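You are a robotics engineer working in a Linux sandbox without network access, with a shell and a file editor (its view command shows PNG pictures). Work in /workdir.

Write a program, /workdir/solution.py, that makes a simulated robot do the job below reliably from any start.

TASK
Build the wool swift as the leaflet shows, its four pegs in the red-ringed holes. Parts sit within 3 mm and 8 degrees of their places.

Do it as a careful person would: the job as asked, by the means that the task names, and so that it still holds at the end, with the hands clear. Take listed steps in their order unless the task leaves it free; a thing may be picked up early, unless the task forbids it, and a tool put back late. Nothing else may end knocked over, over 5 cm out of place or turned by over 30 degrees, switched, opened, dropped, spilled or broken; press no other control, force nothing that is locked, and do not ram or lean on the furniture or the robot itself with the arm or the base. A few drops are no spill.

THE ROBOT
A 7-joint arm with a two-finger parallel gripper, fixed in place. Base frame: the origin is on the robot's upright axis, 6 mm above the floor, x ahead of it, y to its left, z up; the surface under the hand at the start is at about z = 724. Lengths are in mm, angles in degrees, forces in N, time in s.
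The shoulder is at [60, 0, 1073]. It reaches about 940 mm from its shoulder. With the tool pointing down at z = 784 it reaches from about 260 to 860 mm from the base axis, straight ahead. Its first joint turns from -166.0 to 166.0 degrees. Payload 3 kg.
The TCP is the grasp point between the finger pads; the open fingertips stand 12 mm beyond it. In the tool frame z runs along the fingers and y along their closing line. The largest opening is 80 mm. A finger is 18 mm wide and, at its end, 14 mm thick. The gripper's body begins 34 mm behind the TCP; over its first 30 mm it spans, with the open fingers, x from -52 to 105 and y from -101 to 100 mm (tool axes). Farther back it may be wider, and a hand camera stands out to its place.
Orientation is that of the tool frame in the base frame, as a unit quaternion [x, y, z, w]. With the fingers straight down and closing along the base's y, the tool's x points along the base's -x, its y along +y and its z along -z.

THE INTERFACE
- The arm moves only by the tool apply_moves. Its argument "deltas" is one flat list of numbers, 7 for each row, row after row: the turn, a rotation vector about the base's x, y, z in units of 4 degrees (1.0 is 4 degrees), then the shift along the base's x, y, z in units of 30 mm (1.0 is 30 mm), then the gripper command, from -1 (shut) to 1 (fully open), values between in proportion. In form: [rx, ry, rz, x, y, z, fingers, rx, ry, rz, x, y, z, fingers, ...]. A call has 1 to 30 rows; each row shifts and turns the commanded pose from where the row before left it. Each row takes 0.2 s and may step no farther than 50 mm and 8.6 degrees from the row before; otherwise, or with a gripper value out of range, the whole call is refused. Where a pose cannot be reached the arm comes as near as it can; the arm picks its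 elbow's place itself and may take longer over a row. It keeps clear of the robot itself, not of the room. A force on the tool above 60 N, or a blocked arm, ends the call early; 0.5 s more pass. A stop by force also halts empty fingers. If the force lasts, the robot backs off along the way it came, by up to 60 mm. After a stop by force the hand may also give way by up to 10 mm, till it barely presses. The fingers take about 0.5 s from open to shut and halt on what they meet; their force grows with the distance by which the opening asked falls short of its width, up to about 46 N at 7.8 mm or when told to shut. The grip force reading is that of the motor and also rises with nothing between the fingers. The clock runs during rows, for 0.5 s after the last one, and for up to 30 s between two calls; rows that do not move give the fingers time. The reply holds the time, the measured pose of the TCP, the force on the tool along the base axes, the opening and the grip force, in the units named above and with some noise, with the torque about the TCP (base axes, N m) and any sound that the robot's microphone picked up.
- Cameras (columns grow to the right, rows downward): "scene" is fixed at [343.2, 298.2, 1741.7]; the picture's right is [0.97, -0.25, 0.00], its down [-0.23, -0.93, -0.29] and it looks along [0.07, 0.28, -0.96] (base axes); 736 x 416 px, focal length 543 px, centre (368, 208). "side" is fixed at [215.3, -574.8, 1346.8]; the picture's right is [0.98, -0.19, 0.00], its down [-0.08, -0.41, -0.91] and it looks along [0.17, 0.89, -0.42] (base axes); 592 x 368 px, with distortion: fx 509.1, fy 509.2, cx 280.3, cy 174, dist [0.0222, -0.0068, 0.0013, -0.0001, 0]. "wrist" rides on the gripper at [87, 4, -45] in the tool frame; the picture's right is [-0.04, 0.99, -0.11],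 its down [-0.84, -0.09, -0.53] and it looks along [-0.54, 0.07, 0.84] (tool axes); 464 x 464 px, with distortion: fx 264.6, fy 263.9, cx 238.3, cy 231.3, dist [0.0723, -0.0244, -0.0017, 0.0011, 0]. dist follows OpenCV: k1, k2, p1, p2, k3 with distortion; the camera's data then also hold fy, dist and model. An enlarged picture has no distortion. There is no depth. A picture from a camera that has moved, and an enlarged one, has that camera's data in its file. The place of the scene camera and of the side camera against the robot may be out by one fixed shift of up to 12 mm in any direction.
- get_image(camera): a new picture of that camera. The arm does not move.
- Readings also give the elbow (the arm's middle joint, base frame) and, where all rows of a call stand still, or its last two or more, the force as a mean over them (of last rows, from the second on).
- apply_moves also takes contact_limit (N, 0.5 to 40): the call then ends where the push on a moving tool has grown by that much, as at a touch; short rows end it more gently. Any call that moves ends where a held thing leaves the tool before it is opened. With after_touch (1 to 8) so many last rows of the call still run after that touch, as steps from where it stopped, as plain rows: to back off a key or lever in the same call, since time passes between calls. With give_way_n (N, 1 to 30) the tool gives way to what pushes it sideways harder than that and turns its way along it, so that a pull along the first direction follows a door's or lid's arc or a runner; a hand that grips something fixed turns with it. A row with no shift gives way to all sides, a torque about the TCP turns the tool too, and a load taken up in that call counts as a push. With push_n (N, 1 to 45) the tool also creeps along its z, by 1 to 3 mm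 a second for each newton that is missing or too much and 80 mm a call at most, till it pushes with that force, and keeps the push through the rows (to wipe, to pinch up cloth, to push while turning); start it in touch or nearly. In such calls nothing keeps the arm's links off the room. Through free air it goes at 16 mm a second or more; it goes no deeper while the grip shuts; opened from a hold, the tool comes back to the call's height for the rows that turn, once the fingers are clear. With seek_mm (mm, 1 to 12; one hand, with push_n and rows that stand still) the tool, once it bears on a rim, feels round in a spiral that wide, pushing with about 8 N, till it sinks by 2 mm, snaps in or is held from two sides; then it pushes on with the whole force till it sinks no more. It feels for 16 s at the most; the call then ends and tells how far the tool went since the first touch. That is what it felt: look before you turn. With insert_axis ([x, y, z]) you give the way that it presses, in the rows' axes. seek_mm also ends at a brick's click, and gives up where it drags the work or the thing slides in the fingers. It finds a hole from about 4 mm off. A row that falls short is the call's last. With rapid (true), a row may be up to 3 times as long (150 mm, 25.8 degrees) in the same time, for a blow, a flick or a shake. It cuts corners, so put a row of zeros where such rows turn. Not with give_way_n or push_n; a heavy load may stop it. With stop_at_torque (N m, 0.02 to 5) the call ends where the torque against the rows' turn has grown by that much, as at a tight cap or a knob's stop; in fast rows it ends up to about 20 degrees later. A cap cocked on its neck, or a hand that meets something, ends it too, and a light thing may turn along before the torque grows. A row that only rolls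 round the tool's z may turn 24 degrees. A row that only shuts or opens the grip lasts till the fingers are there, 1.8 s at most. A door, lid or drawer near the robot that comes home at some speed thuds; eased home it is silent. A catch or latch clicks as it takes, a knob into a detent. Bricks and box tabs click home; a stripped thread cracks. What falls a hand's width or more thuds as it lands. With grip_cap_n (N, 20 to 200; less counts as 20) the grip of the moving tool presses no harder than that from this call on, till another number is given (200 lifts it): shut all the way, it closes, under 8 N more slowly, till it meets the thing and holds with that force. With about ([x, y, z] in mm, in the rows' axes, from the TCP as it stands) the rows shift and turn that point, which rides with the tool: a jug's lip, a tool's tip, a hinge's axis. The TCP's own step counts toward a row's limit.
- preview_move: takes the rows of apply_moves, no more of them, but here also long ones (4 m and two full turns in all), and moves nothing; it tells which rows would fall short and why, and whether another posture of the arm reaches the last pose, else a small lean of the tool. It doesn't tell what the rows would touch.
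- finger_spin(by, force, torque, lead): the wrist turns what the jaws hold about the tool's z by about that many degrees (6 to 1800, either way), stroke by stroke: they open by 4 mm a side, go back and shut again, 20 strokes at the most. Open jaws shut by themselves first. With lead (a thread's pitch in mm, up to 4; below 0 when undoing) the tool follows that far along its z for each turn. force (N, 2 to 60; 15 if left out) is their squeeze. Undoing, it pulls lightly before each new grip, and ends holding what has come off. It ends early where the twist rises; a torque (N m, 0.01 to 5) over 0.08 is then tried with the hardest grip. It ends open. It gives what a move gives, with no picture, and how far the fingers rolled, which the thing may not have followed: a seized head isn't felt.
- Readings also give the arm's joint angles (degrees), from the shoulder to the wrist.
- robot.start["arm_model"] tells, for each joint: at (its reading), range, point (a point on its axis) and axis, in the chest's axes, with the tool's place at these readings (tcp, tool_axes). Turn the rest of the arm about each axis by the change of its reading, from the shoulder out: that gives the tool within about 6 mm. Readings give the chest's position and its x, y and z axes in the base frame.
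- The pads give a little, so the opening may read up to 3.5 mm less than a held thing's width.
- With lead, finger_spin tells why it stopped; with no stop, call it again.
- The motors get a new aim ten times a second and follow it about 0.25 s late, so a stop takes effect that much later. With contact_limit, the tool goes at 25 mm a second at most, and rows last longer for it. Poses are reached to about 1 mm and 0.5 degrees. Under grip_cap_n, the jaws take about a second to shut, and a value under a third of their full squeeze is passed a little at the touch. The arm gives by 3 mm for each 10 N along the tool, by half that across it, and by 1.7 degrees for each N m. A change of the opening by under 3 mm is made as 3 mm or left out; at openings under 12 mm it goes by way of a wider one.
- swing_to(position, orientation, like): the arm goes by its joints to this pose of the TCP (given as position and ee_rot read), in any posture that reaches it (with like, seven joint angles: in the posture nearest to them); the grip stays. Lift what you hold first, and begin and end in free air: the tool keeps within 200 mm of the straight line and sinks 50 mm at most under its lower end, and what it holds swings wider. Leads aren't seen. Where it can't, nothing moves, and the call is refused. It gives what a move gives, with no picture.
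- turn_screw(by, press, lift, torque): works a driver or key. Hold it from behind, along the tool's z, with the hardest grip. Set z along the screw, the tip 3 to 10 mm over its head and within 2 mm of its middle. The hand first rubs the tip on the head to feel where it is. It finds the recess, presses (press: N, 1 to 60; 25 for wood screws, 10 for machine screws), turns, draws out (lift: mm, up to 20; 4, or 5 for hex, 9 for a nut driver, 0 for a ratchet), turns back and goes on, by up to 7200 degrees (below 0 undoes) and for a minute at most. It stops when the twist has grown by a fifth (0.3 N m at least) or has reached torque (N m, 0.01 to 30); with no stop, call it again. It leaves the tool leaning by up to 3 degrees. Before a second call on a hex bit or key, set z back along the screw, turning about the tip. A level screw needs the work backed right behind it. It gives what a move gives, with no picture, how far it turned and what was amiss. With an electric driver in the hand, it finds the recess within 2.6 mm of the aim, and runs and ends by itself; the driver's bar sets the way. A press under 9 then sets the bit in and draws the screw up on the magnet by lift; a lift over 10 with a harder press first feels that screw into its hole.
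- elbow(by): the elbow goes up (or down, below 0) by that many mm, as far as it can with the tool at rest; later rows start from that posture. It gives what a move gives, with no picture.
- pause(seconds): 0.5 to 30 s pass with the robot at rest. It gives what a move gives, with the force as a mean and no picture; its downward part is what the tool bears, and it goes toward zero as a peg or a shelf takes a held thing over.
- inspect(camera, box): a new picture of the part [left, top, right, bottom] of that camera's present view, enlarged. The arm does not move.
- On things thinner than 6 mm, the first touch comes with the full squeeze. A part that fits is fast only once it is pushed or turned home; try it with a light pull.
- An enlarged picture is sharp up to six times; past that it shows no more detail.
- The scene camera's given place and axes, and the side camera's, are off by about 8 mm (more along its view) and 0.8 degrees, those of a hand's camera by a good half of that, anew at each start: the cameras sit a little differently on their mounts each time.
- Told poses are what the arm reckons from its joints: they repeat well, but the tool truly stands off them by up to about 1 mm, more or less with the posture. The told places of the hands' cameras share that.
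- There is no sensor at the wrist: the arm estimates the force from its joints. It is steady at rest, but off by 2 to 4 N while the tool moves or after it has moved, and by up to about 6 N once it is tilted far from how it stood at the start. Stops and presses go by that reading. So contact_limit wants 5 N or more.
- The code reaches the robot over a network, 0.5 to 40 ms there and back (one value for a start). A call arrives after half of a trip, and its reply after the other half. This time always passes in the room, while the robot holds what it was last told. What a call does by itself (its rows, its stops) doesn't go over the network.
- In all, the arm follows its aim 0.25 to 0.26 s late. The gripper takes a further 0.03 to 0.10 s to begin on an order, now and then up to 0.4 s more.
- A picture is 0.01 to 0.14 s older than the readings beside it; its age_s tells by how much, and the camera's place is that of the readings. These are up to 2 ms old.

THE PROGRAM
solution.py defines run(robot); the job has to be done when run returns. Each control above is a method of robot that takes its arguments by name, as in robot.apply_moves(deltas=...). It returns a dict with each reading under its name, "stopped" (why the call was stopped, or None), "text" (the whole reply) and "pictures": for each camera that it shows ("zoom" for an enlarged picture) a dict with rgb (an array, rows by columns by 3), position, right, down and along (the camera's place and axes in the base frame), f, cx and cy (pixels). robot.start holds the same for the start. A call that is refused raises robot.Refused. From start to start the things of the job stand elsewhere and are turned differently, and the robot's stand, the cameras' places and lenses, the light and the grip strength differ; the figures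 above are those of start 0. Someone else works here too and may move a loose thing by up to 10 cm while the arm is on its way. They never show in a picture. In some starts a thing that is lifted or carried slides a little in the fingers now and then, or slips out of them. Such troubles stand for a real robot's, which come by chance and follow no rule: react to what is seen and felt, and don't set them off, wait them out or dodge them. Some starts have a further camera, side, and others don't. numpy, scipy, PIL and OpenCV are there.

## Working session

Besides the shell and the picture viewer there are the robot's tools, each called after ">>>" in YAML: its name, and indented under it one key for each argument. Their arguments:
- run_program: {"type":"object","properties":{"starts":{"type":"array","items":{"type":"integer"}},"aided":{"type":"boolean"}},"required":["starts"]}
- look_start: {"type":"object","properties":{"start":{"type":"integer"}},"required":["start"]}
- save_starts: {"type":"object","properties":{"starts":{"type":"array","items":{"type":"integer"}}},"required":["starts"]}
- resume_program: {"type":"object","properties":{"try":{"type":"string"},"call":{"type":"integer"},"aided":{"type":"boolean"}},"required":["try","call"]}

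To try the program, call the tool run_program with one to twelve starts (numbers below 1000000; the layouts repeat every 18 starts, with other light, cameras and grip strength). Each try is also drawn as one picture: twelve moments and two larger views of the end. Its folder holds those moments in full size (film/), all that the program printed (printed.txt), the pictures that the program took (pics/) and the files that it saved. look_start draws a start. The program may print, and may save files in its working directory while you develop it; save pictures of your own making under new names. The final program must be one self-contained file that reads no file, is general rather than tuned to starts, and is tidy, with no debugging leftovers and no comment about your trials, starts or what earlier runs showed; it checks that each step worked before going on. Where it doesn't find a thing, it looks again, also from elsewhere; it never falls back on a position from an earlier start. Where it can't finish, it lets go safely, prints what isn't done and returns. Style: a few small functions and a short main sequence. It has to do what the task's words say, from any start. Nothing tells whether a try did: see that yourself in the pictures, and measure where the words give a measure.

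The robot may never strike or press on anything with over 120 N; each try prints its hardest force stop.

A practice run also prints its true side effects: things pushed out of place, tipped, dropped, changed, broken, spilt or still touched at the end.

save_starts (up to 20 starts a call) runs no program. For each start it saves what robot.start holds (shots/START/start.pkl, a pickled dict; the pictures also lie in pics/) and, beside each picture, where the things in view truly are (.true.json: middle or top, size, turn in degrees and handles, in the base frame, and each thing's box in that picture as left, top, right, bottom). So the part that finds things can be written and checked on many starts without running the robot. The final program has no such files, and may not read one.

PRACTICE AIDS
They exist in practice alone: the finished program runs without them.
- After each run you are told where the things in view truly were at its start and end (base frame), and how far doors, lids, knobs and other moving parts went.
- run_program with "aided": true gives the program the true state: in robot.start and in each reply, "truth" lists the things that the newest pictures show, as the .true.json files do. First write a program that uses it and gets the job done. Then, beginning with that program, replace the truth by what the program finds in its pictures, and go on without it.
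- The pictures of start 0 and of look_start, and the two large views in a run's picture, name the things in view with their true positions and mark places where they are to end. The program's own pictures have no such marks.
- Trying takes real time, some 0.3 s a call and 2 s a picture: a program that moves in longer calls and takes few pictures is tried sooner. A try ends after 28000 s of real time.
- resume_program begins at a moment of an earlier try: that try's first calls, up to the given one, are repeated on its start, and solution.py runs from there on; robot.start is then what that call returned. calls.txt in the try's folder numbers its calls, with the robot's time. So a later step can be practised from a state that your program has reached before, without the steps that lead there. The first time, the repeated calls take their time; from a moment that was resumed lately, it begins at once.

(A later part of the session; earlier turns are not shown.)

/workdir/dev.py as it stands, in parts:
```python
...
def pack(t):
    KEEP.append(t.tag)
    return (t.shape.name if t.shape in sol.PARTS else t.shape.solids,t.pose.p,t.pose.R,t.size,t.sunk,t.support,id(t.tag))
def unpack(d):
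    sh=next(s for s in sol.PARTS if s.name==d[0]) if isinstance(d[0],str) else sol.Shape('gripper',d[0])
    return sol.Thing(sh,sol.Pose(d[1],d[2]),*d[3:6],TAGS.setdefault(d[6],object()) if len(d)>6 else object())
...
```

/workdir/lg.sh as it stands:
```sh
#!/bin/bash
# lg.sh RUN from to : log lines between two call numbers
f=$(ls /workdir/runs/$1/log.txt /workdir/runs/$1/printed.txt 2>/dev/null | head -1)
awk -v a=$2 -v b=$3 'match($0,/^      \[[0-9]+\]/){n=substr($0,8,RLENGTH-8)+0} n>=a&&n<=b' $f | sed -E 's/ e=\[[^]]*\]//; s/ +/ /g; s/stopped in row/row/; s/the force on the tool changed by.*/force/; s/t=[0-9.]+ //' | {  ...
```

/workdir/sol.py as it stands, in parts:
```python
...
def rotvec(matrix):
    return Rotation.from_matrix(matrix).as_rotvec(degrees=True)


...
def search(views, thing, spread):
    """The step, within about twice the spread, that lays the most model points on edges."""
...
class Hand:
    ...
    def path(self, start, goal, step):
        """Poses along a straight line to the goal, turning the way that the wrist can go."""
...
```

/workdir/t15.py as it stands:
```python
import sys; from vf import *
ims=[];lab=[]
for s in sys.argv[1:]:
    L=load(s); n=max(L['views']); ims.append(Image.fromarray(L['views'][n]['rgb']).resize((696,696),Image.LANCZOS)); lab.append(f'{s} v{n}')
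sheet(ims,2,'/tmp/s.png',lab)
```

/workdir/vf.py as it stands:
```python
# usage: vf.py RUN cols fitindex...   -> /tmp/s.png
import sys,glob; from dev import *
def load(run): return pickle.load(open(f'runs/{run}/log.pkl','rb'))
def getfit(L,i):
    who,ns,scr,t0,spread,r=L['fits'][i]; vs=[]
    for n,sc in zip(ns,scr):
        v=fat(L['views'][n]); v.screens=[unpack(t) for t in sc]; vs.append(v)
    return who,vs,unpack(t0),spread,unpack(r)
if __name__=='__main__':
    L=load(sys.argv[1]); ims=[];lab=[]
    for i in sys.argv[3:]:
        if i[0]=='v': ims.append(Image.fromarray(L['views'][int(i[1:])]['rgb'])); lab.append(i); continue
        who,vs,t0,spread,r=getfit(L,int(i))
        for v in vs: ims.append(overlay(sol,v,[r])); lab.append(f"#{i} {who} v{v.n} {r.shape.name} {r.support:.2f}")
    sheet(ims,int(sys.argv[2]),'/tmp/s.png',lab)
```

>>> run_program:
  starts: [12,13,14,15,16,17,18,22,24,25,26,27]

```text
start 12: the program ran to its end; ended at 916 s after 599 calls; force stops 0; side effects: none; picture: runs/024_start12/film.png
truly, at the start (base frame, mm): 
truly, at the end (base frame, mm): swift base bar middle [371.0, 480.0, 742.0], turned 18.0 degrees; swift cross bar middle [371.0, 480.0, 742.0], turned 107.0 degrees; steel spindle middle [370.0, 478.0, 767.0], turned -29.0 degrees; swift spacer disc middle [370.0, 479.0, 760.0], turned 133.0 degrees; swift arm middle [369.0, 478.0, 778.0], turned -2.0 degrees; swift arm middle [369.0, 477.0, 778.0], turned -92.0 degrees; swift peg middle [500.0, 473.0, 822.0], turned -6.0 degrees; swift peg middle [239.0, 482.0, 823.0], turned -1.0 degrees; swift peg middle [364.0, 346.0, 822.0], turned -99.0 degrees; swift peg middle [373.0, 608.0, 823.0], turned -46.0 degrees
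built 10 misfit 1.6 | 87:cross bar slipped | 147:spindle slipped | 227:spacer disc slipped | 286:lower arm slipped | 369:peg slipped

start 13: the program ran to its end; ended at 644 s after 434 calls; force stops 0; side effects: none; picture: runs/024_start13/film.png
truly, at the start (base frame, mm): 
truly, at the end (base frame, mm): swift base bar middle [403.0, 353.0, 741.0], turned -180.0 degrees; swift cross bar middle [404.0, 353.0, 741.0], turned -90.0 degrees; steel spindle middle [404.0, 351.0, 770.0], turned -35.0 degrees; swift spacer disc middle [404.0, 352.0, 762.0], turned 100.0 degrees; swift arm middle [405.0, 350.0, 783.0], turned 1.0 degrees; swift arm middle [405.0, 350.0, 782.0], turned -89.0 degrees; swift peg middle [404.0, 498.0, 833.0], turned -11.0 degrees; swift peg middle [257.0, 349.0, 833.0], turned -79.0 degrees; swift peg middle [407.0, 201.0, 832.0], turned -147.0 degrees; swift peg middle [553.0, 352.0, 833.0], turned -80.0 degrees
built 10 misfit 1.2 | 262:peg slipped

start 14: the program ran to its end; ended at 828 s after 547 calls; force stops 0; side effects: none; picture: runs/024_start14/film.png
truly, at the start (base frame, mm): 
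truly, at the end (base frame, mm): swift base bar middle [73.0, 606.0, 749.0], turned 45.0 degrees; swift cross bar middle [73.0, 607.0, 749.0], turned -45.0 degrees; steel spindle middle [71.0, 607.0, 777.0], turned -11.0 degrees; swift spacer disc middle [72.0, 607.0, 770.0], turned -117.0 degrees; swift arm middle [70.0, 608.0, 789.0], turned -160.0 degrees; swift arm middle [70.0, 607.0, 789.0], turned -70.0 degrees; swift peg middle [21.0, 739.0, 837.0], turned 68.0 degrees; swift peg middle [120.0, 475.0, 837.0], turned -10.0 degrees; swift peg middle [203.0, 657.0, 837.0], turned 23.0 degrees; swift peg middle [-62.0, 559.0, 837.0], turned -7.0 degrees
built 10 misfit 1.1 | 115:cross bar slipped | 203:spacer disc slipped | 400:peg slipped

start 15: the program ran to its end; ended at 580 s after 395 calls; force stops 0; side effects: none; picture: runs/024_start15/film.png
truly, at the start (base frame, mm): 
truly, at the end (base frame, mm): 
built 10 misfit 0.7 | 135:spindle slipped | 208:spacer disc slipped

start 16: the program ran to its end; ended at 823 s after 544 calls; force stops 0; side effects: none; picture: runs/024_start16/film.png
truly, at the start (base frame, mm): 
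truly, at the end (base frame, mm): swift base bar middle [480.0, 440.0, 748.0], turned 50.0 degrees; swift cross bar middle [480.0, 440.0, 748.0], turned -40.0 degrees; steel spindle middle [481.0, 440.0, 776.0], turned 61.0 degrees; swift spacer disc middle [480.0, 441.0, 768.0], turned 88.0 degrees; swift arm middle [481.0, 440.0, 788.0], turned 49.0 degrees; swift arm middle [482.0, 440.0, 788.0], turned -41.0 degrees; swift peg middle [575.0, 548.0, 836.0], turned -73.0 degrees; swift peg middle [590.0, 346.0, 836.0], turned -81.0 degrees; swift peg middle [389.0, 331.0, 836.0], turned 62.0 degrees; swift peg middle [374.0, 532.0, 837.0], turned -28.0 degrees
built 10 misfit 1.4 | 140:spindle slipped | 255:lower arm slipped | 362:peg slipped | 430:peg slipped | 483:peg slipped

start 17: the program ran to its end; ended at 502 s after 331 calls; force stops 0; side effects: none; picture: runs/024_start17/film.png
truly, at the start (base frame, mm): 
truly, at the end (base frame, mm): swift base bar middle [504.0, 308.0, 746.0], turned 106.0 degrees; swift cross bar middle [505.0, 308.0, 746.0], turned -164.0 degrees; steel spindle middle [504.0, 308.0, 775.0], turned 1.0 degrees; swift spacer disc middle [504.0, 307.0, 767.0], turned 167.0 degrees; swift arm middle [504.0, 307.0, 787.0], turned 106.0 degrees; swift arm middle [519.0, 306.0, 805.0], turned -163.0 degrees; swift peg middle [742.0, 54.0, 797.0], turned -47.0 degrees; swift peg middle [779.0, 14.0, 797.0], turned -47.0 degrees; swift peg middle [784.0, 93.0, 797.0], turned -47.0 degrees; swift peg middle [822.0, 53.0, 797.0], turned -47.0 degrees
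built 5 misfit 0.5 | 143:spacer disc slipped | 238:upper arm slipped | 253:not found: upper arm | 265:not found: upper arm | 277:not found: upper arm | 300:not found: upper arm | 314:not found: upper arm | 327:not found: upper arm

start 18: the program ran to its end; ended at 621 s after 430 calls; force stops 0; side effects: none; picture: runs/024_start18/film.png
truly, at the start (base frame, mm): swift base bar middle [377.0, 530.0, 734.0], turned 121.0 degrees; swift cross bar middle [354.0, 363.0, 734.0], turned 135.0 degrees; steel spindle middle [632.0, 271.0, 762.0], turned -40.0 degrees; swift spacer disc middle [553.0, 228.0, 734.0], turned -149.0 degrees; swift arm middle [284.0, 745.0, 733.0], turned 49.0 degrees; swift arm middle [188.0, 817.0, 733.0], turned 56.0 degrees; swift peg middle [663.0, 369.0, 782.0], turned -44.0 degrees; swift peg middle [700.0, 333.0, 782.0], turned -44.0 degrees; swift peg middle [700.0, 408.0, 782.0], turned -44.0 degrees; swift peg middle [737.0, 372.0, 782.0], turned -44.0 degrees
truly, at the end (base frame, mm): swift base bar middle [378.0, 529.0, 734.0], turned 121.0 degrees; swift cross bar middle [378.0, 530.0, 734.0], turned -149.0 degrees; steel spindle middle [378.0, 529.0, 761.0], turned -48.0 degrees; swift spacer disc middle [378.0, 529.0, 754.0], turned -117.0 degrees; swift arm middle [378.0, 528.0, 772.0], turned -59.0 degrees; swift arm middle [378.0, 528.0, 772.0], turned -149.0 degrees; swift peg middle [449.0, 410.0, 819.0], turned -26.0 degrees; swift peg middle [308.0, 647.0, 819.0], turned 64.0 degrees; swift peg middle [260.0, 457.0, 819.0], turned 79.0 degrees; swift peg middle [496.0, 599.0, 819.0], turned -8.0 degrees
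built 10 misfit 1.2 | 76:cross bar slipped | 134:spindle slipped | 222:spacer disc slipped

start 22: the program ran to its end; ended at 1998 s after 1139 calls; force stops 0; side effects: none; picture: runs/024_start22/film.png
truly, at the start (base frame, mm): swift base bar middle [306.0, 540.0, 733.0], turned 109.0 degrees; swift cross bar middle [491.0, 625.0, 733.0], turned -67.0 degrees; steel spindle middle [592.0, 242.0, 760.0], turned -46.0 degrees; swift spacer disc middle [569.0, 380.0, 733.0], turned -140.0 degrees; swift arm middle [260.0, 757.0, 732.0], turned 53.0 degrees; swift arm middle [105.0, 786.0, 732.0], turned 42.0 degrees; swift peg middle [635.0, 351.0, 781.0], turned -27.0 degrees; swift peg middle [678.0, 290.0, 781.0], turned -46.0 degrees; swift peg middle [665.0, 380.0, 781.0], turned -54.0 degrees; swift peg middle [717.0, 328.0, 781.0], turned -46.0 degrees
truly, at the end (base frame, mm): swift base bar middle [306.0, 540.0, 733.0], turned 109.0 degrees; swift cross bar middle [306.0, 540.0, 733.0], turned 19.0 degrees; steel spindle middle [305.0, 539.0, 759.0], turned -13.0 degrees; swift spacer disc middle [306.0, 539.0, 752.0], turned -54.0 degrees; swift arm middle [306.0, 540.0, 771.0], turned -72.0 degrees; swift arm middle [306.0, 540.0, 771.0], turned -161.0 degrees; swift peg middle [367.0, 514.0, 760.0], turned -2.0 degrees; swift peg middle [262.0, 671.0, 818.0], turned -1.0 degrees; swift peg middle [175.0, 496.0, 818.0], turned -5.0 degrees; swift peg middle [350.0, 409.0, 818.0], turned -102.0 degrees
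built 9 misfit 1.1 | 114:spindle slipped | 184:spacer disc has shifted in fingers | 185:spacer disc does not lie in fingers as it should | 186:spacer disc slipped | 351:peg slipped | 565:not found: peg | 661:not found: peg | 755:not found: peg | 849:not found: peg | 947:not found: peg | 1041:not found: peg | 1135:not found: peg

start 24: the program ran to its end; ended at 635 s after 434 calls; force stops 0; side effects: none; picture: runs/024_start24/film.png
truly, at the start (base frame, mm): 
truly, at the end (base frame, mm): swift base bar middle [382.0, 515.0, 747.0], turned -131.0 degrees; swift cross bar middle [382.0, 515.0, 747.0], turned -41.0 degrees; steel spindle middle [382.0, 515.0, 773.0], turned -165.0 degrees; swift spacer disc middle [382.0, 514.0, 767.0], turned 48.0 degrees; swift arm middle [382.0, 515.0, 785.0], turned 48.0 degrees; swift arm middle [350.0, 499.0, 798.0], turned -40.0 degrees; swift peg middle [642.0, 238.0, 795.0], turned -51.0 degrees; swift peg middle [674.0, 198.0, 795.0], turned -51.0 degrees; swift peg middle [684.0, 272.0, 795.0], turned -51.0 degrees; swift peg middle [717.0, 232.0, 795.0], turned -51.0 degrees
built 5 misfit 0.7 | 114:spindle slipped | 245:upper arm slipped | 274:not found: upper arm | 304:not found: upper arm | 333:not found: upper arm | 370:not found: upper arm | 400:not found: upper arm | 430:not found: upper arm

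start 25: the program ran to its end; ended at 560 s after 366 calls; force stops 0; side effects: none; picture: runs/024_start25/film.png
truly, at the start (base frame, mm): swift base bar middle [369.0, 482.0, 742.0], turned -145.0 degrees; swift cross bar middle [526.0, 295.0, 742.0], turned 59.0 degrees; steel spindle middle [582.0, 177.0, 768.0], turned -51.0 degrees; swift spacer disc middle [595.0, 36.0, 742.0], turned -72.0 degrees; swift arm middle [304.0, 694.0, 741.0], turned 33.0 degrees; swift arm middle [181.0, 757.0, 741.0], turned 44.0 degrees; swift peg middle [642.0, 257.0, 787.0], turned -51.0 degrees; swift peg middle [673.0, 219.0, 787.0], turned -51.0 degrees; swift peg middle [682.0, 289.0, 787.0], turned -51.0 degrees; swift peg middle [713.0, 252.0, 787.0], turned -51.0 degrees
truly, at the end (base frame, mm): swift base bar middle [370.0, 481.0, 742.0], turned -145.0 degrees; swift cross bar middle [370.0, 481.0, 742.0], turned 125.0 degrees; steel spindle middle [431.0, 238.0, 736.0], turned 59.0 degrees; swift spacer disc middle [595.0, 36.0, 742.0], turned -72.0 degrees; swift arm middle [304.0, 694.0, 741.0], turned 33.0 degrees; swift arm middle [181.0, 757.0, 741.0], turned 44.0 degrees; swift peg middle [642.0, 257.0, 787.0], turned -51.0 degrees; swift peg middle [673.0, 219.0, 787.0], turned -51.0 degrees; swift peg middle [682.0, 289.0, 787.0], turned -51.0 degrees; swift peg middle [713.0, 252.0, 787.0], turned -51.0 degrees
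built 2 misfit 3.5 | 86:cross bar slipped | 137:spindle has shifted in fingers | 155:spindle does not sit in its place | 230:spindle did not go in | 235:spindle slipped | 297:spindle is not where it was | 361:spindle slipped

start 26: the program ran to its end; ended at 602 s after 424 calls; force stops 0; side effects: none; picture: runs/024_start26/film.png
truly, at the start (base frame, mm): 
truly, at the end (base frame, mm): 
built 4 misfit 2.0 | 127:spindle slipped | 244:lower arm slipped | 272:not found: lower arm | 299:not found: lower arm | 326:not found: lower arm | 367:not found: lower arm | 394:not found: lower arm | 420:not found: lower arm

start 27: the program ran to its end; ended at 660 s after 441 calls; force stops 0; side effects: none; picture: runs/024_start27/film.png
truly, at the start (base frame, mm): 
truly, at the end (base frame, mm): swift base bar middle [501.0, 21.0, 744.0], turned 40.0 degrees; swift cross bar middle [501.0, 21.0, 744.0], turned 129.0 degrees; steel spindle middle [501.0, 21.0, 771.0], turned -62.0 degrees; swift spacer disc middle [501.0, 21.0, 764.0], turned 42.0 degrees; swift arm middle [501.0, 20.0, 783.0], turned -141.0 degrees; swift arm middle [501.0, 20.0, 783.0], turned 129.0 degrees; swift peg middle [413.0, 127.0, 829.0], turned 28.0 degrees; swift peg middle [588.0, -86.0, 829.0], turned -72.0 degrees; swift peg middle [395.0, -66.0, 829.0], turned -87.0 degrees; swift peg middle [607.0, 107.0, 829.0], turned -107.0 degrees
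built 10 misfit 0.9 | 132:spindle slipped | 220:lower arm slipped | 284:upper arm slipped
```

```bash
cd /workdir; python3 t15.py 024_start17 024_start24 024_start26 024_start22; for s in 17 24 26; do echo "## $s"; awk '/arm slipped/{f=1} /not found/{exit} f' runs/024_start$s/log.txt | grep -E 'find_laths' | awk '{print $1,$4,$5,$(NF-12),$0}' | sed -E 's/.*(fit#[0-9]+) find_laths/\1/' | cut -c1-130 | tail -12; done
```

```text
## 17
## 24
fit#113 [260, 262, 264, 266] upper arm p=[620.61 623.1  744.69] yaw=116.9 tilt=5.1 sup=0.26 d=[-2.34 -0.29 -0.81] [ 1.21  0.56 -0.
fit#114 [268, 270] upper arm p=[618.5  607.92 737.21] yaw=112.1 tilt=0.0 sup=0.11 d=[ 4.39 -9.33  0.11] [ 0.    0.   -2.94]
fit#115 [268, 270, 272, 274] upper arm p=[614.39 631.28 747.4 ] yaw=116.2 tilt=3.1 sup=0.21 d=[ 27.3  -15.48  -9.7 ] [3.08 0.31 1.
fit#116 [268, 270, 272, 274] upper arm p=[620.09 596.77 764.07] yaw=115.6 tilt=1.5 sup=0.17 d=[ -6.38  -6.06 -13.03] [0.38 1.49 0.
fit#117 [268, 270, 272, 274] upper arm p=[623.   616.11 745.67] yaw=115.3 tilt=3.9 sup=0.23 d=[ 10.13 -16.87  -2.73] [ 3.56 -2.36 
fit#118 [268, 270, 272, 274] upper arm p=[625.35 616.04 743.25] yaw=116.8 tilt=1.2 sup=0.23 d=[  8.42 -18.97  -6.45] [1.11 3.33 1.
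fit#119 [268, 270, 272, 274] upper arm p=[621.48 598.35 761.  ] yaw=111.8 tilt=7.4 sup=0.20 d=[-5.47 -7.99 -0.87] [ 0.94 -0.65 -3.
fit#120 [268, 270, 272, 274] upper arm p=[626.34 600.55 752.06] yaw=119.9 tilt=5.9 sup=0.23 d=[ -6.8  -13.32  -8.17] [2.91 2.72 4.
fit#121 [268, 270, 272, 274] upper arm p=[610.71 595.35 778.84] yaw=110.4 tilt=9.7 sup=0.19 d=[-3.17  3.04 -2.99] [-1.   -2.36 -4.
fit#122 [268, 270, 272, 274] upper arm p=[608.36 616.3  773.22] yaw=118.4 tilt=8.3 sup=0.15 d=[ 14.27  -3.68 -11.09] [-0.58  3.76 
fit#123 [268, 270, 272, 274] upper arm p=[621.2  610.88 738.82] yaw=111.7 tilt=0.9 sup=0.10 d=[ 1.73 -3.61  1.61] [ 0.93  0.08 -0.
fit#124 [268, 270, 272, 274] upper arm p=[625.3  616.82 741.99] yaw=116.6 tilt=3.6 sup=0.25 d=[ 0.71 -0.32 -1.26] [ 2.59  0.35 -0.
## 26
fit#113 [258, 260, 262, 264] lower arm p=[682.36 857.4  758.27] yaw=137.4 tilt=8.8 sup=0.14 d=[ 0.12 -0.09  0.06] [-0.51 -0.05  0.
fit#114 [266, 268] lower arm p=[656.64 805.66 733.07] yaw=136.6 tilt=0.0 sup=0.11 d=[-1.73  7.01 -0.13] [ 0.    0.   -0.95]
fit#115 [266, 268, 270, 272] lower arm p=[664.01 796.25 748.12] yaw=139.3 tilt=3.5 sup=0.15 d=[-13.52   8.97  -5.08] [-1.13  3.28 
fit#116 [266, 268, 270, 272] lower arm p=[651.59 813.03 765.33] yaw=137.5 tilt=2.0 sup=0.16 d=[ 6.97  4.98 -7.87] [-0.23  1.97  0.
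fit#117 [266, 268, 270, 272] lower arm p=[663.83 808.11 743.91] yaw=137.5 tilt=5.4 sup=0.19 d=[-5.27  0.34 -1.66] [-0.97  1.36  0.
fit#118 [266, 268, 270, 272] lower arm p=[654.19 809.63 744.61] yaw=141.5 tilt=1.8 sup=0.13 d=[ 2.71  5.74 -0.78] [-1.29  5.05  4.
fit#119 [266, 268, 270, 272] lower arm p=[659.85 802.53 748.15] yaw=136.5 tilt=7.0 sup=0.14 d=[-4.9   7.15 -9.83] [-1.52 -1.14 -1.
fit#120 [266, 268, 270, 272] lower arm p=[659.09 810.01 765.68] yaw=138.0 tilt=7.3 sup=0.15 d=[0.59 2.15 8.48] [-3.09  1.43  0.52]
fit#121 [266, 268, 270, 272] lower arm p=[656.99 805.8  768.91] yaw=137.2 tilt=9.8 sup=0.10 d=[-0.13  6.67 -8.51] [-0.78 -2.22 -0.
fit#122 [266, 268, 270, 272] lower arm p=[654.19 813.95 767.62] yaw=136.1 tilt=15.2 sup=0.11 d=[  3.56   2.55 -10.55] [ 1.24 -3.13
fit#123 [266, 268, 270, 272] lower arm p=[657.92 804.95 734.01] yaw=135.4 tilt=1.4 sup=0.14 d=[-1.42 -0.36  0.94] [ 0.68 -1.22 -1.
fit#124 [266, 268, 270, 272] lower arm p=[663.86 808.14 743.91] yaw=137.4 tilt=5.5 sup=0.19 d=[-0.01 -0.03  0.  ] [-0.08  0.07 -0.
```

View /tmp/s.png

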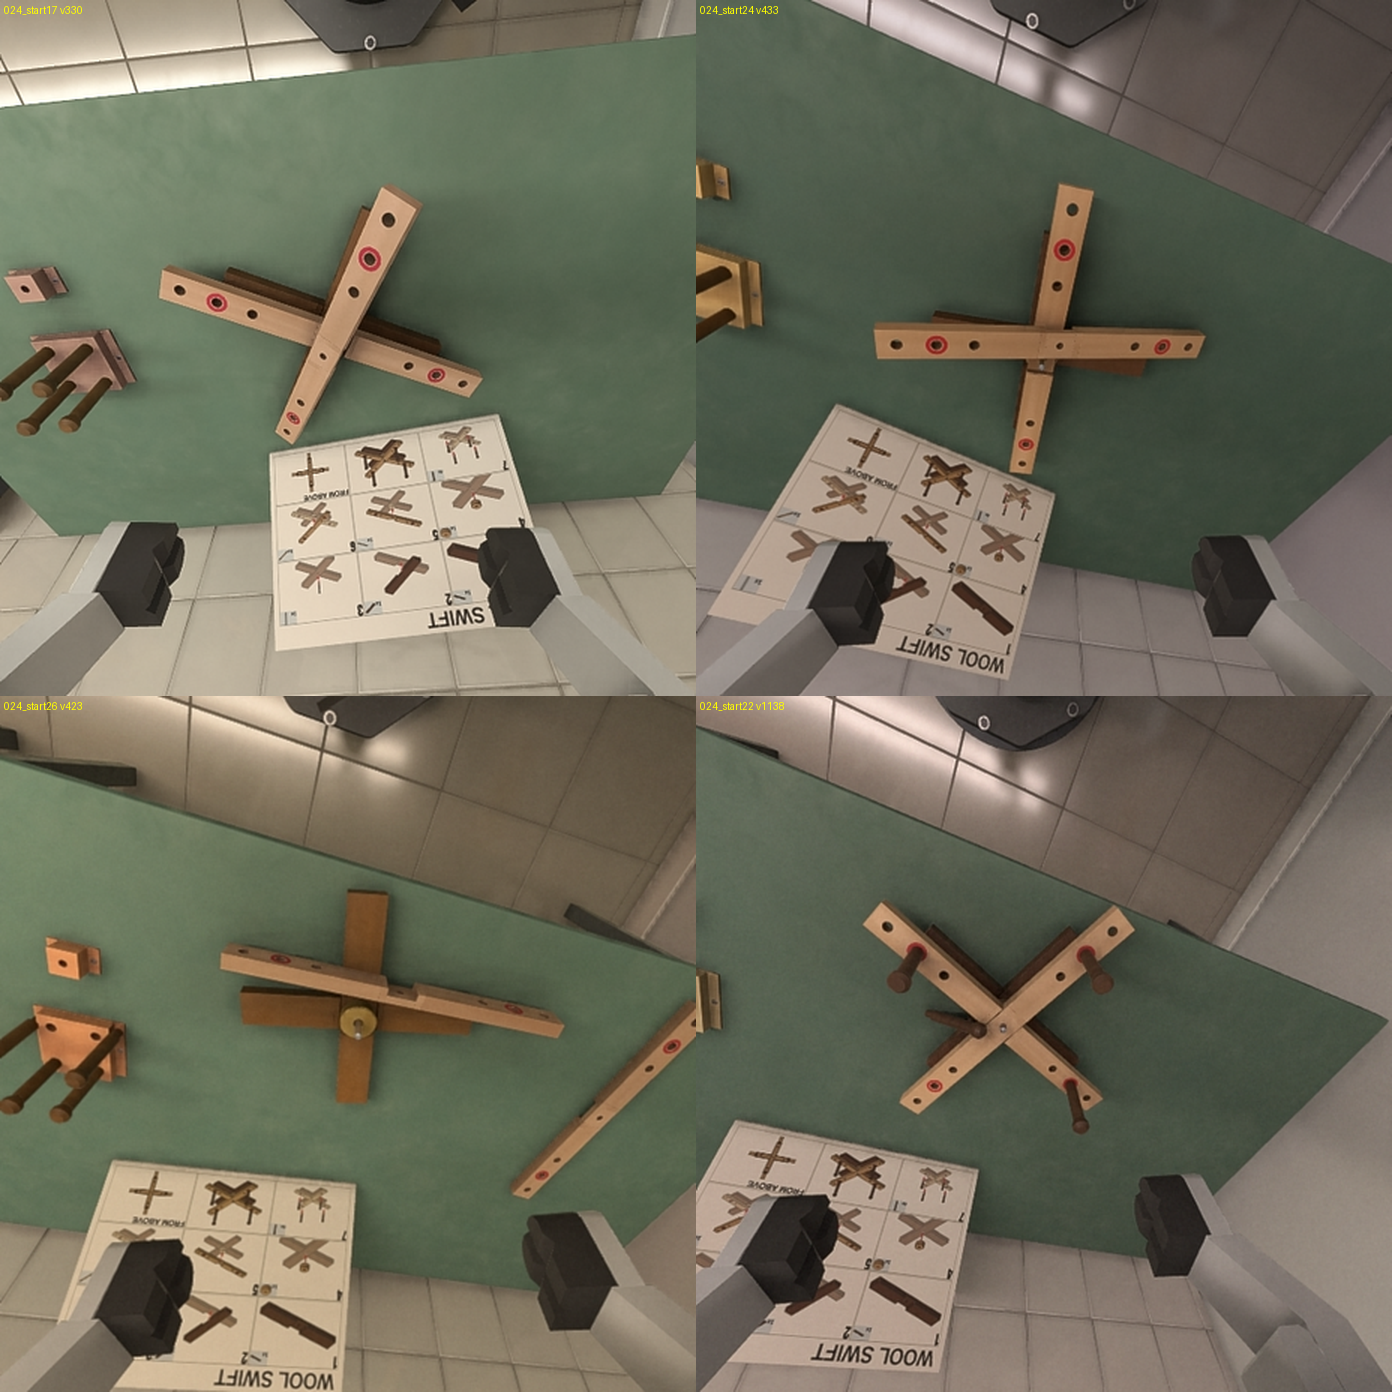

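```bash
cd /workdir && cat > t22.py <<'E'
import re,glob,sys,numpy as np,os
N=0
for d in sorted(glob.glob('runs/0*')):
    f=d+'/log.txt' if os.path.exists(d+'/log.txt') else d+'/printed.txt'
    if not os.path.exists(f): continue
    L=open(f).read().split('\n'); site=None; step=''; pick=None
    for i,l in enumerate(L):
        if l.startswith('SITE'): site=np.array(re.findall(r'[-\d.]+',l)[:3],float); N+=1
        if l.startswith('=='): step=l[l.find('step'):]
        m=re.search(r'\] t=([\d.]+) .*? p=\[([^\]]+)\]',l)
        if m:
            p=np.array(m.group(2).split(','),float)
            if "'contact_limit': 20" in l: pick=p
            if 'held thing left' in l or (i+1<len(L) and 'has shifted' in L[i+1]):
                if site is not None and pick is not None: print(d[5:],step,'OUT' if 'left' in l else 'shift','from pick',np.linalg.norm((p-pick)[:2]).round(),'from site',np.linalg.norm((p-site)[:2]).round(),'height',(p-site)[2].round())
print(N)
E
python3 t22.py; ./lg.sh 024_start25 133 160 | cut -c1-170; ./lg.sh 024_start22 180 187 | cut -c1-170
```

```text
017_start11 step 4 lower arm OUT from pick 59.0 from site 312.0 height 54.0
017_start15 step 1 cross bar OUT from pick 1.0 from site 136.0 height 55.0
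017_start3 step 3 spacer disc OUT from pick 85.0 from site 369.0 height 154.0
017_start3 step 3 spacer disc shift from pick 441.0 from site 68.0 height 113.0
017_start3 step 4 lower arm OUT from pick 0.0 from site 429.0 height 43.0
017_start8 step 0 base bar OUT from pick 41.0 from site 41.0 height 36.0
017_start9 step 1 cross bar OUT from pick 0.0 from site 391.0 height 45.0
017_start9 step 3 spacer disc shift from pick 374.0 from site 69.0 height 112.0
019_start19 step 3 spacer disc shift from pick 604.0 from site 67.0 height 113.0
019_start24 step 1 cross bar OUT from pick 187.0 from site 92.0 height 50.0
019_start3 step 3 spacer disc OUT from pick 289.0 from site 165.0 height 152.0
019_start3 step 4 lower arm OUT from pick 0.0 from site 429.0 height 85.0
019_start34 step 8 peg OUT from pick 157.0 from site 141.0 height 173.0
021_start19 step 2 spindle OUT from pick 75.0 from site 359.0 height 103.0
021_start24 step 2 spindle OUT from pick 1.0 from site 225.0 height 105.0
021_start34 step 5 upper arm OUT from pick 1.0 from site 347.0 height 116.0
023_start3 step 4 lower arm OUT from pick 113.0 from site 315.0 height 88.0
023_start5 step 2 spindle OUT from pick 203.0 from site 151.0 height 100.0
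024_start18 step 1 cross bar OUT from pick 128.0 from site 69.0 height 56.0
024_start22 step 2 spindle OUT from pick 146.0 from site 269.0 height 102.0
024_start22 step 3 spacer disc shift from pick 1.0 from site 306.0 height 83.0
024_start22 step 3 spacer disc OUT from pick 1.0 from site 306.0 height 83.0
024_start24 step 2 spindle OUT from pick 100.0 from site 313.0 height 102.0
024_start25 step 2 spindle shift from pick 0.0 from site 373.0 height 89.0
024_start25 step 2 spindle OUT from pick 65.0 from site 66.0 height 100.0
024_start25 step 2 spindle OUT from pick 0.0 from site 257.0 height 67.0
71
 [133] apply n=2 p=[582.7, 177.6, 851.4] F=[-1.2, -0.1, -3.1] w=19.6 
 [134] apply n=2 p=[582.1, 177.2, 826.1] F=[1.1, -0.8, -1.8] w=19.6 
 [135] apply {'contact_limit': 10} n=10 p=[582.4, 177.4, 791.1] F=[0.1, -1.8, -1.2] w=19.6 
 [136] apply n=2 p=[582.4, 177.4, 791.1] F=[0.3, -2.1, -1.1] w=7.4 
 [137] apply {'contact_limit': 20} n=7 p=[582.3, 177.1, 820.9] F=[0.8, -0.6, -3.9] w=6.3 
Setback with the spindle: the spindle has shifted in the fingers
== call 137: step 2 spindle
 fit#62 regard_held [138] spindle p=[582.87 177.51 765.66] yaw=45.1 tilsup=0.71 d=[-0.04 -0.22 -0.81] [ 0.02 -0.01 -0. ]
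 fit#63 regard_held [138] spindle p=[583.12 177.77 765.28] yaw=45.1 tilsup=0.77 d=[ 0.32 -0.22 -1.18] [ 0.08 0.5 -0. ]
 fit#64 regard_held [138] spindle p=[581.54 176.05 757.69] yaw=45.1 tilsup=0.75 d=[-2.01 -0.31 -0.78] [-0.11 3.71 0. ]
 fit#65 regard_held [138] spindle p=[584.97 179.87 751.47] yaw=45.1 tilsup=0.83 d=[ 3.12 -0.04 1. ] [ 0.3 -1.53 0. ]
 [139] apply n=3 p=[582.0, 177.4, 851.3] F=[0.8, -1.5, -3.9] w=6.3 
 [140] apply n=15 p=[436.6, 489.7, 851.3] F=[-0.3, -1.7, -2.3] w=6.3 
 [141] apply n=2 p=[436.4, 489.9, 840.9] F=[-1.4, -1.9, -1.7] w=6.3 
 [143] apply n=7 p=[308.2, 512.6, 840.0] F=[1.5, -2.2, -1.6] w=6.3 
 fit#66 refit [142, 144] base bar p=[369.3 482.48 732.79] yaw=34.6 tilsup=0.99 d=[ 0. -0.13 -0.01] [-0.01 -0.07 -0.15]
 fit#67 refit [142, 144] cross bar p=[369.45 482.58 732.77] yaw=124.6 tilsup=0.99 d=[-0. -0.18 -0.03] [-0. 0.01 -0. ]
 [145] apply n=4 p=[368.9, 480.8, 836.2] F=[-0.6, -2.3, -0.6] w=6.3 
 fit#68 regard_held [146] spindle p=[369.54 482.02 766.31] yaw=79.6 tilsup=0.65 d=[-0.11 -0.06 0.01] [ 0.05 -0.02 0. ]
 fit#69 regard_held [146] spindle p=[369.47 481.42 767.52] yaw=79.6 tilsup=0.87 d=[-0.71 -0.1 1.22] [-0.1 -4.78 -0. ]
 fit#70 regard_held [146] spindle p=[369.63 481.62 761.19] yaw=79.5 tilsup=0.74 d=[-0.48 -0.22 2.89] [-1. 4.91 -0. ]
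 fit#71 regard_held [146] spindle p=[369.66 482.09 750.33] yaw=79.6 tilsup=0.70 d=[-0.02 -0.16 0.03] [-0.12 -4.48 0. ]
 [147] apply n=3 p=[370.1, 487.3, 823.6] F=[1.7, -0.9, -1.9] w=6.3 
 [148] apply {'contact_limit': 7} n=12 p=[370.1, 487.7, 802.5] F=[-0.7, -2.2, -1.5] w=6.3 
 [149] apply n=2 p=[370.0, 487.7, 802.5] F=[-0.5, -2.1, -1.4] w=20.3 
 [150] apply n=7 p=[369.7, 487.8, 842.7] F=[0.6, -1.4, -2.3] w=20.3 
 [151] apply n=2 p=[369.7, 487.8, 842.6] F=[0.5, -1.3, -2.3] w=79.9 
 [152] apply n=3 p=[438.1, 500.1, 880.4] F=[-1.7, 0.3, -1.4] w=79.9 
 [154] apply n=5 p=[310.2, 523.2, 880.5] F=[2.5, 0.1, -2.2] w=79.9 
 fit#72 refit [153, 155] base bar p=[369.62 482.33 732.68] yaw=34.6 tilsup=0.99 d=[ 0. -0.31 -0.12] [ 0.02 -0.04 -0.02]
 fit#73 refit [153, 155] cross bar p=[369.62 482.33 732.59] yaw=124.6 tilsup=0.99 d=[-0. 0. -0.21] [ 0.02 -0.06 0.01]
 fit#74 check_part [153, 155] spindle p=[370.31 484.62 735.76] yaw=34.6 tilsup=0.52 d=[1.87 1.5 0.16] [-1.89 1.07 0.02]
 misfit 3.54
Setback with the spindle: the spindle does not sit in its place
== call 155: step 2 spindle
 [156] apply n=3 p=[370.4, 486.1, 850.3] F=[0.3, -1.4, -1.8] w=79.9 
 fit#75 sight [157] spindle p=[370.37 485.28 735.74] yaw=34.6 tilsup=0.74 d=[ 0.42 0.51 -0. ] [0. 0. 0.]
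 [158] apply n=2 p=[370.3, 486.2, 850.3] F=[0.2, -1.4, -1.9] w=19.6 
 [159] apply n=2 p=[370.0, 487.0, 824.5] F=[-0.7, -0.2, -2.0] w=19.6 
 [160] apply {'contact_limit': 10} n=10 p=[370.2, 487.4, 790.1] F=[0.3, -0.8, 1.1] w=19.6 
 [180] apply {'contact_limit': 10} n=10 p=[567.1, 380.4, 745.2] F=[0.7, 1.4, 0.0] w=55.7 
 [181] apply n=2 p=[567.2, 380.5, 745.3] F=[1.5, 1.2, 0.4] w=42.1 
 [182] apply {'contact_limit': 20} n=7 p=[567.3, 380.2, 775.4] F=[2.2, 0.8, -1.1] w=42.1 
 fit#80 regard_held [183] spacer disc p=[568.39 379.98 753.01] yaw=-15.0 tilsup=0.75 d=[-0.09 0.28 0.02] [-0. 0.06 0. ]
 fit#81 regard_held [183] spacer disc p=[568.31 380.02 753.06] yaw=-15.0 tilsup=0.75 d=[-0.17 0.29 0.06] [ 0.01 0.2 -0. ]
 fit#82 regard_held [183] spacer disc p=[568.34 380.01 753.04] yaw=-15.0 tilsup=0.75 d=[-0.15 0.28 8.05] [ 0.01 0.17 -0. ]
 fit#83 regard_held [183] spacer disc p=[571.36 378.71 742.28] yaw=-15.0 tilsup=0.14 d=[ 3.11 -0.19 5.29] [ 0.18 -6.71 0.03]
 [184] apply n=3 p=[566.7, 380.7, 805.3] F=[3.1, 1.1, 0.0] w=33.0 
Setback with the spacer disc: the spacer disc has shifted in the fingers
== call 184: step 3 spacer disc
 fit#84 regard_held [185] spacer disc p=[567.66 380.12 783.86] yaw=-15.1 tilsup=0.14 d=[ 0.33 -0.24 1.32] [0.01 0.01 0. ]
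 fit#85 regard_held [185] spacer disc p=[575.29 376.88 783.24] yaw=-15.1 tilsup=0.17 d=[ 8.55 -1.39 0.71] [-1.62 3.61 -0.02]
 fit#86 regard_held [185] spacer disc p=[559.13 382.52 774.15] yaw=-15.0 tilsup=0.27 d=[-8.53 -0.14 -0.4 ] [0.67 1.33 0.02]
 fit#87 regard_held [185] spacer disc p=[564.18 378.62 761.88] yaw=-14.9 tilsup=0.26 d=[-2.63 -2.59 -4.66] [-0.88 -3.8 0.07]
Setback with the spacer disc: the spacer disc does not lie in the fingers as it should
== call 185: step 3 spacer disc
 [186] apply n=2 p=[566.7, 380.7, 805.3] F=[3.5, 0.7, 0.2] w=0.0 STOP row 1: the held thing left the tool; the commanded pose is 
Setback with the spacer disc: the spacer disc slipped out of the fingers
== call 186: step 3 spacer disc
 [187] apply n=8 p=[566.5, 380.0, 1073.2] F=[2.7, -0.9, -1.1] w=0.0 
```

```bash
cd /workdir && cat > t23.py <<'E'
from vf import *
import glob,os
out=[]
for d in sorted(glob.glob('runs/0*/log.pkl')):
    r=d.split('/')[1]
    if r<'016': continue
    try: L=load(r)
    except Exception as e: continue
    G={}
    for i,f in enumerate(L['fits']):
        if f[0]=='regard_held': G.setdefault(f[1][0],[]).append(i)
    for n,ii in G.items():
        who,vs,t0,sp,r0=getfit(L,ii[0]); rs=[unpack(L['fits'][i][5]) for i in ii[1:]]
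        res=max(rs,key=lambda t:t.support) if rs else r0
        res=res if res.support>r0.support+.08 else r0
        tool=vs[0].screens[0].pose
        out.append((r,n,L['views'][n],L['fits'][ii[0]][2][0],pack(t0),pack(res)))
        ch=(tool.inv()@res.pose)@(tool.inv()@t0.pose).inv()
        if res is not r0 or res.support<.6 or np.linalg.norm(ch.p)>2.2: print(r,n,ii[0],t0.shape.name,'slant' if tool.tilt>35 else '',f'{r0.support:.2f}->{res.support:.2f}',ch.p.round(1),sol.rotvec(ch.R).round(1))
pickle.dump(out,open('/tmp/held.pkl','wb')); print(len(out))
E
python3 t23.py
```

```text
019_start18 183 83 upper arm  0.48->0.90 [ 0.2 -0.1  1.3] [ 0.  -4.7 -0. ]
019_start19 426 250 peg  0.93->0.93 [0.5 0.2 3. ] [-0.2 -0.1 -0. ]
019_start19 499 268 peg  0.93->0.93 [1.1 0.1 3. ] [-0.1 -0.1 -0. ]
019_start24 342 221 lower arm  0.68->0.99 [0.1 0.1 1.3] [ 0.  -4.4 -0. ]
019_start3 382 147 peg  0.67->0.92 [-0.4 -0.2 -0.3] [0.9 0.1 0. ]
019_start34 276 193 spindle  0.55->0.77 [-4.  -1.   1.8] [-0.4  3.2  0. ]
019_start34 382 234 peg  0.74->0.92 [ 0.  -0.9 -0.5] [-1.1  0.1 -0. ]
021_start13 107 44 cross bar  0.55->0.55 [-0.1  0.3  0. ] [-0.1  0.2 -0.2]
021_start20 275 122 peg  0.60->0.89 [ 0.3 -0.1 -0. ] [1.  0.1 0. ]
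021_start24 202 90 spindle slant 0.43->0.78 [-7.6  0.7  9.6] [-0.6  2.   0.7]
021_start24 209 96 spindle slant 0.48->0.89 [ 7.9 -0.7 -7.8] [ 0.1 -3.3 -0.1]
021_start28 77 36 base bar  0.22->0.22 [1.1 0.6 0.4] [0.  1.5 0.4]
021_start28 78 40 base bar  0.20->0.20 [-2.6  0.3  0.2] [0.  1.5 0.4]
021_start28 79 44 base bar  0.23->0.23 [-0.2  0.4  0.3] [0.  1.7 0.3]
021_start28 80 48 base bar  0.22->0.22 [0.4 0.2 0.2] [0.  1.9 0.3]
021_start28 82 52 base bar  0.18->0.18 [0.1 0.4 0.2] [0.  1.6 0.4]
021_start28 84 56 base bar  0.20->0.20 [0.2 0.3 0.4] [0.  1.9 0.3]
021_start30 82 36 cross bar  0.29->0.29 [-0.7 -0.   0.2] [0.  0.1 0.9]
021_start30 83 40 cross bar  0.27->0.27 [ 0.5 -0.   0.1] [0.  0.  0.9]
021_start30 84 44 cross bar  0.30->0.30 [-0.6 -0.   0.2] [0.  0.1 0.9]
021_start30 85 48 cross bar  0.31->0.31 [-0.8 -0.   0.1] [0.  0.1 0.9]
021_start30 87 52 cross bar  0.33->0.33 [-0.7  0.   0.4] [0.  0.3 0.9]
021_start30 89 56 cross bar  0.33->0.33 [-1.4 -0.   0.2] [0.  0.1 0.9]
023_start0 172 72 spindle slant 0.33->0.88 [-0.8 -0.4  2.4] [-1.7  0.9  1.6]
023_start1 87 50 cross bar  0.88->0.88 [-0.2 -0.4  2.3] [-0.1 -0.   0.2]
023_start1 164 76 spindle  0.76->0.88 [ 0.3 -0.1  2.2] [-0.1 -2.1  0. ]
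023_start1 266 117 peg  0.47->0.93 [-0.6 -0.1  0.6] [-1.1  0.1 -0. ]
023_start10 199 80 upper arm  0.65->0.98 [0.2 0.  1.1] [-0.  -4.   0.1]
023_start10 259 109 peg  0.89->0.89 [-2.1  0.1  3.6] [-0.2 -0.1 -0. ]
023_start5 198 78 spindle slant 0.61->0.94 [-0.4 -0.   1.4] [-0.8  2.4  0.8]
023_start5 351 122 peg  0.64->0.88 [-1.9  0.1  0.6] [-0.7  1.1  0. ]
023_start5 375 131 peg  0.76->0.89 [-0.2 -0.2 -0. ] [0.8 0.2 0. ]
023_start9 520 195 peg slant 0.96->0.96 [-2.2  0.3 -0.3] [ 0. -0. -0.]
024_start12 191 81 spindle  0.81->0.81 [ 0.2 -0.4  2.7] [-0.1 -0.  -0. ]
024_start12 197 84 spindle  0.80->0.93 [-0.3 -0.1  0.1] [-0. -2. -0.]
024_start13 307 142 peg  0.52->0.94 [-0.1  0.4 -0.9] [-0.9  0.2 -0. ]
024_start14 174 63 spindle  0.61->0.74 [-4.  -0.1  2.1] [0.3 2.2 0. ]
024_start16 132 50 spindle  0.61->0.75 [-6.2 -0.9  5.6] [-0.4  2.3  0. ]
024_start16 521 221 peg  0.96->0.96 [-1.9  0.5  3.1] [-0.1 -0.   0. ]
024_start22 163 72 spindle slant 0.67->0.97 [-0.5  0.3 -0.2] [ 0.9  0.2 -0.9]
024_start22 185 84 spacer disc  0.14->0.27 [ 8.  -0.4  8.4] [-0.7  1.3 -0. ]
024_start22 224 109 spacer disc  0.60->0.60 [-0.3  0.2  0.2] [ 0.   0.1 -0. ]
024_start22 230 116 spacer disc  0.54->0.54 [ 0.1  0.  -0.1] [-0.   0.1  0. ]
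024_start25 138 62 spindle  0.71->0.83 [-1.7 -0.3 15. ] [-0.3 -1.5 -0. ]
024_start25 146 68 spindle  0.65->0.87 [ 6.5  0.  -0.7] [ 0.1 -4.8  0. ]
024_start25 171 79 spindle  0.75->0.85 [-3.2  0.8  5.3] [ 1.   2.1 -0. ]
024_start26 198 79 spindle slant 0.47->0.91 [ 0.6 -0.2  1.1] [-1.1  0.7  1.1]
668
```

```bash
cd /workdir && ls && wc -l src/*.py && cat build.sh && cat inj.py stub.py && cat ed.py
```

```text
__pycache__
base.py
build.sh
dbg.py
dev.py
ed.py
inj.py
lg.sh
mont.py
pics
runs
safe_1.py
sh.py
shots
sm.sh
sol.py
solution.py
src
src_v1
src_v2
src_v3
start0
stub.py
t1.py
t10.py
t11.py
t12.py
t13.py
t14.py
t15.py
t16.py
t17.py
t18.py
t19.py
t2.py
t20.py
t21.py
t22.py
t23.py
t3.py
t4.py
t5.py
t6.py
t7.py
t8.py
t9.py
vf.py
  424 src/a_vision.py
  158 src/b_hand.py
   95 src/c_find.py
  332 src/d_bench.py
  176 src/e_plan.py
  226 src/f_work.py
   76 src/g_run.py
 1487 total
#!/bin/bash
cd /workdir; cat src/[a-z]_*.py > sol.py; python3 -c "import sol"
import sys; sys.path.insert(0,'/workdir')
from dev import *
def run(robot):
    sol.TRIES_PER_STEP=7
    drive(robot,hook=dropper({'spindle':0.6,'peg':0.35,'base bar':.3,'cross bar':.4,'spacer disc':.4,'lower arm':.4,'upper arm':.4}))
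import sys; sys.path.insert(0,'/workdir')
from dev import *
def run(robot): drive(robot)
def sub(f,a,b):
    f=f if '.' in f else __import__('glob').glob(f'/workdir/src/{f}_*.py')[0]
    s=open(f).read(); assert s.count(a)==1,(f,a,s.count(a)); open(f,'w').write(s.replace(a,b))
def cut(f,a,b,new):
    f=f if '.' in f else __import__('glob').glob(f'/workdir/src/{f}_*.py')[0]
    s=open(f).read(); i=s.index(a); j=s.index(b,i) if b else len(s); open(f,'w').write(s[:i]+new+s[j:])
```

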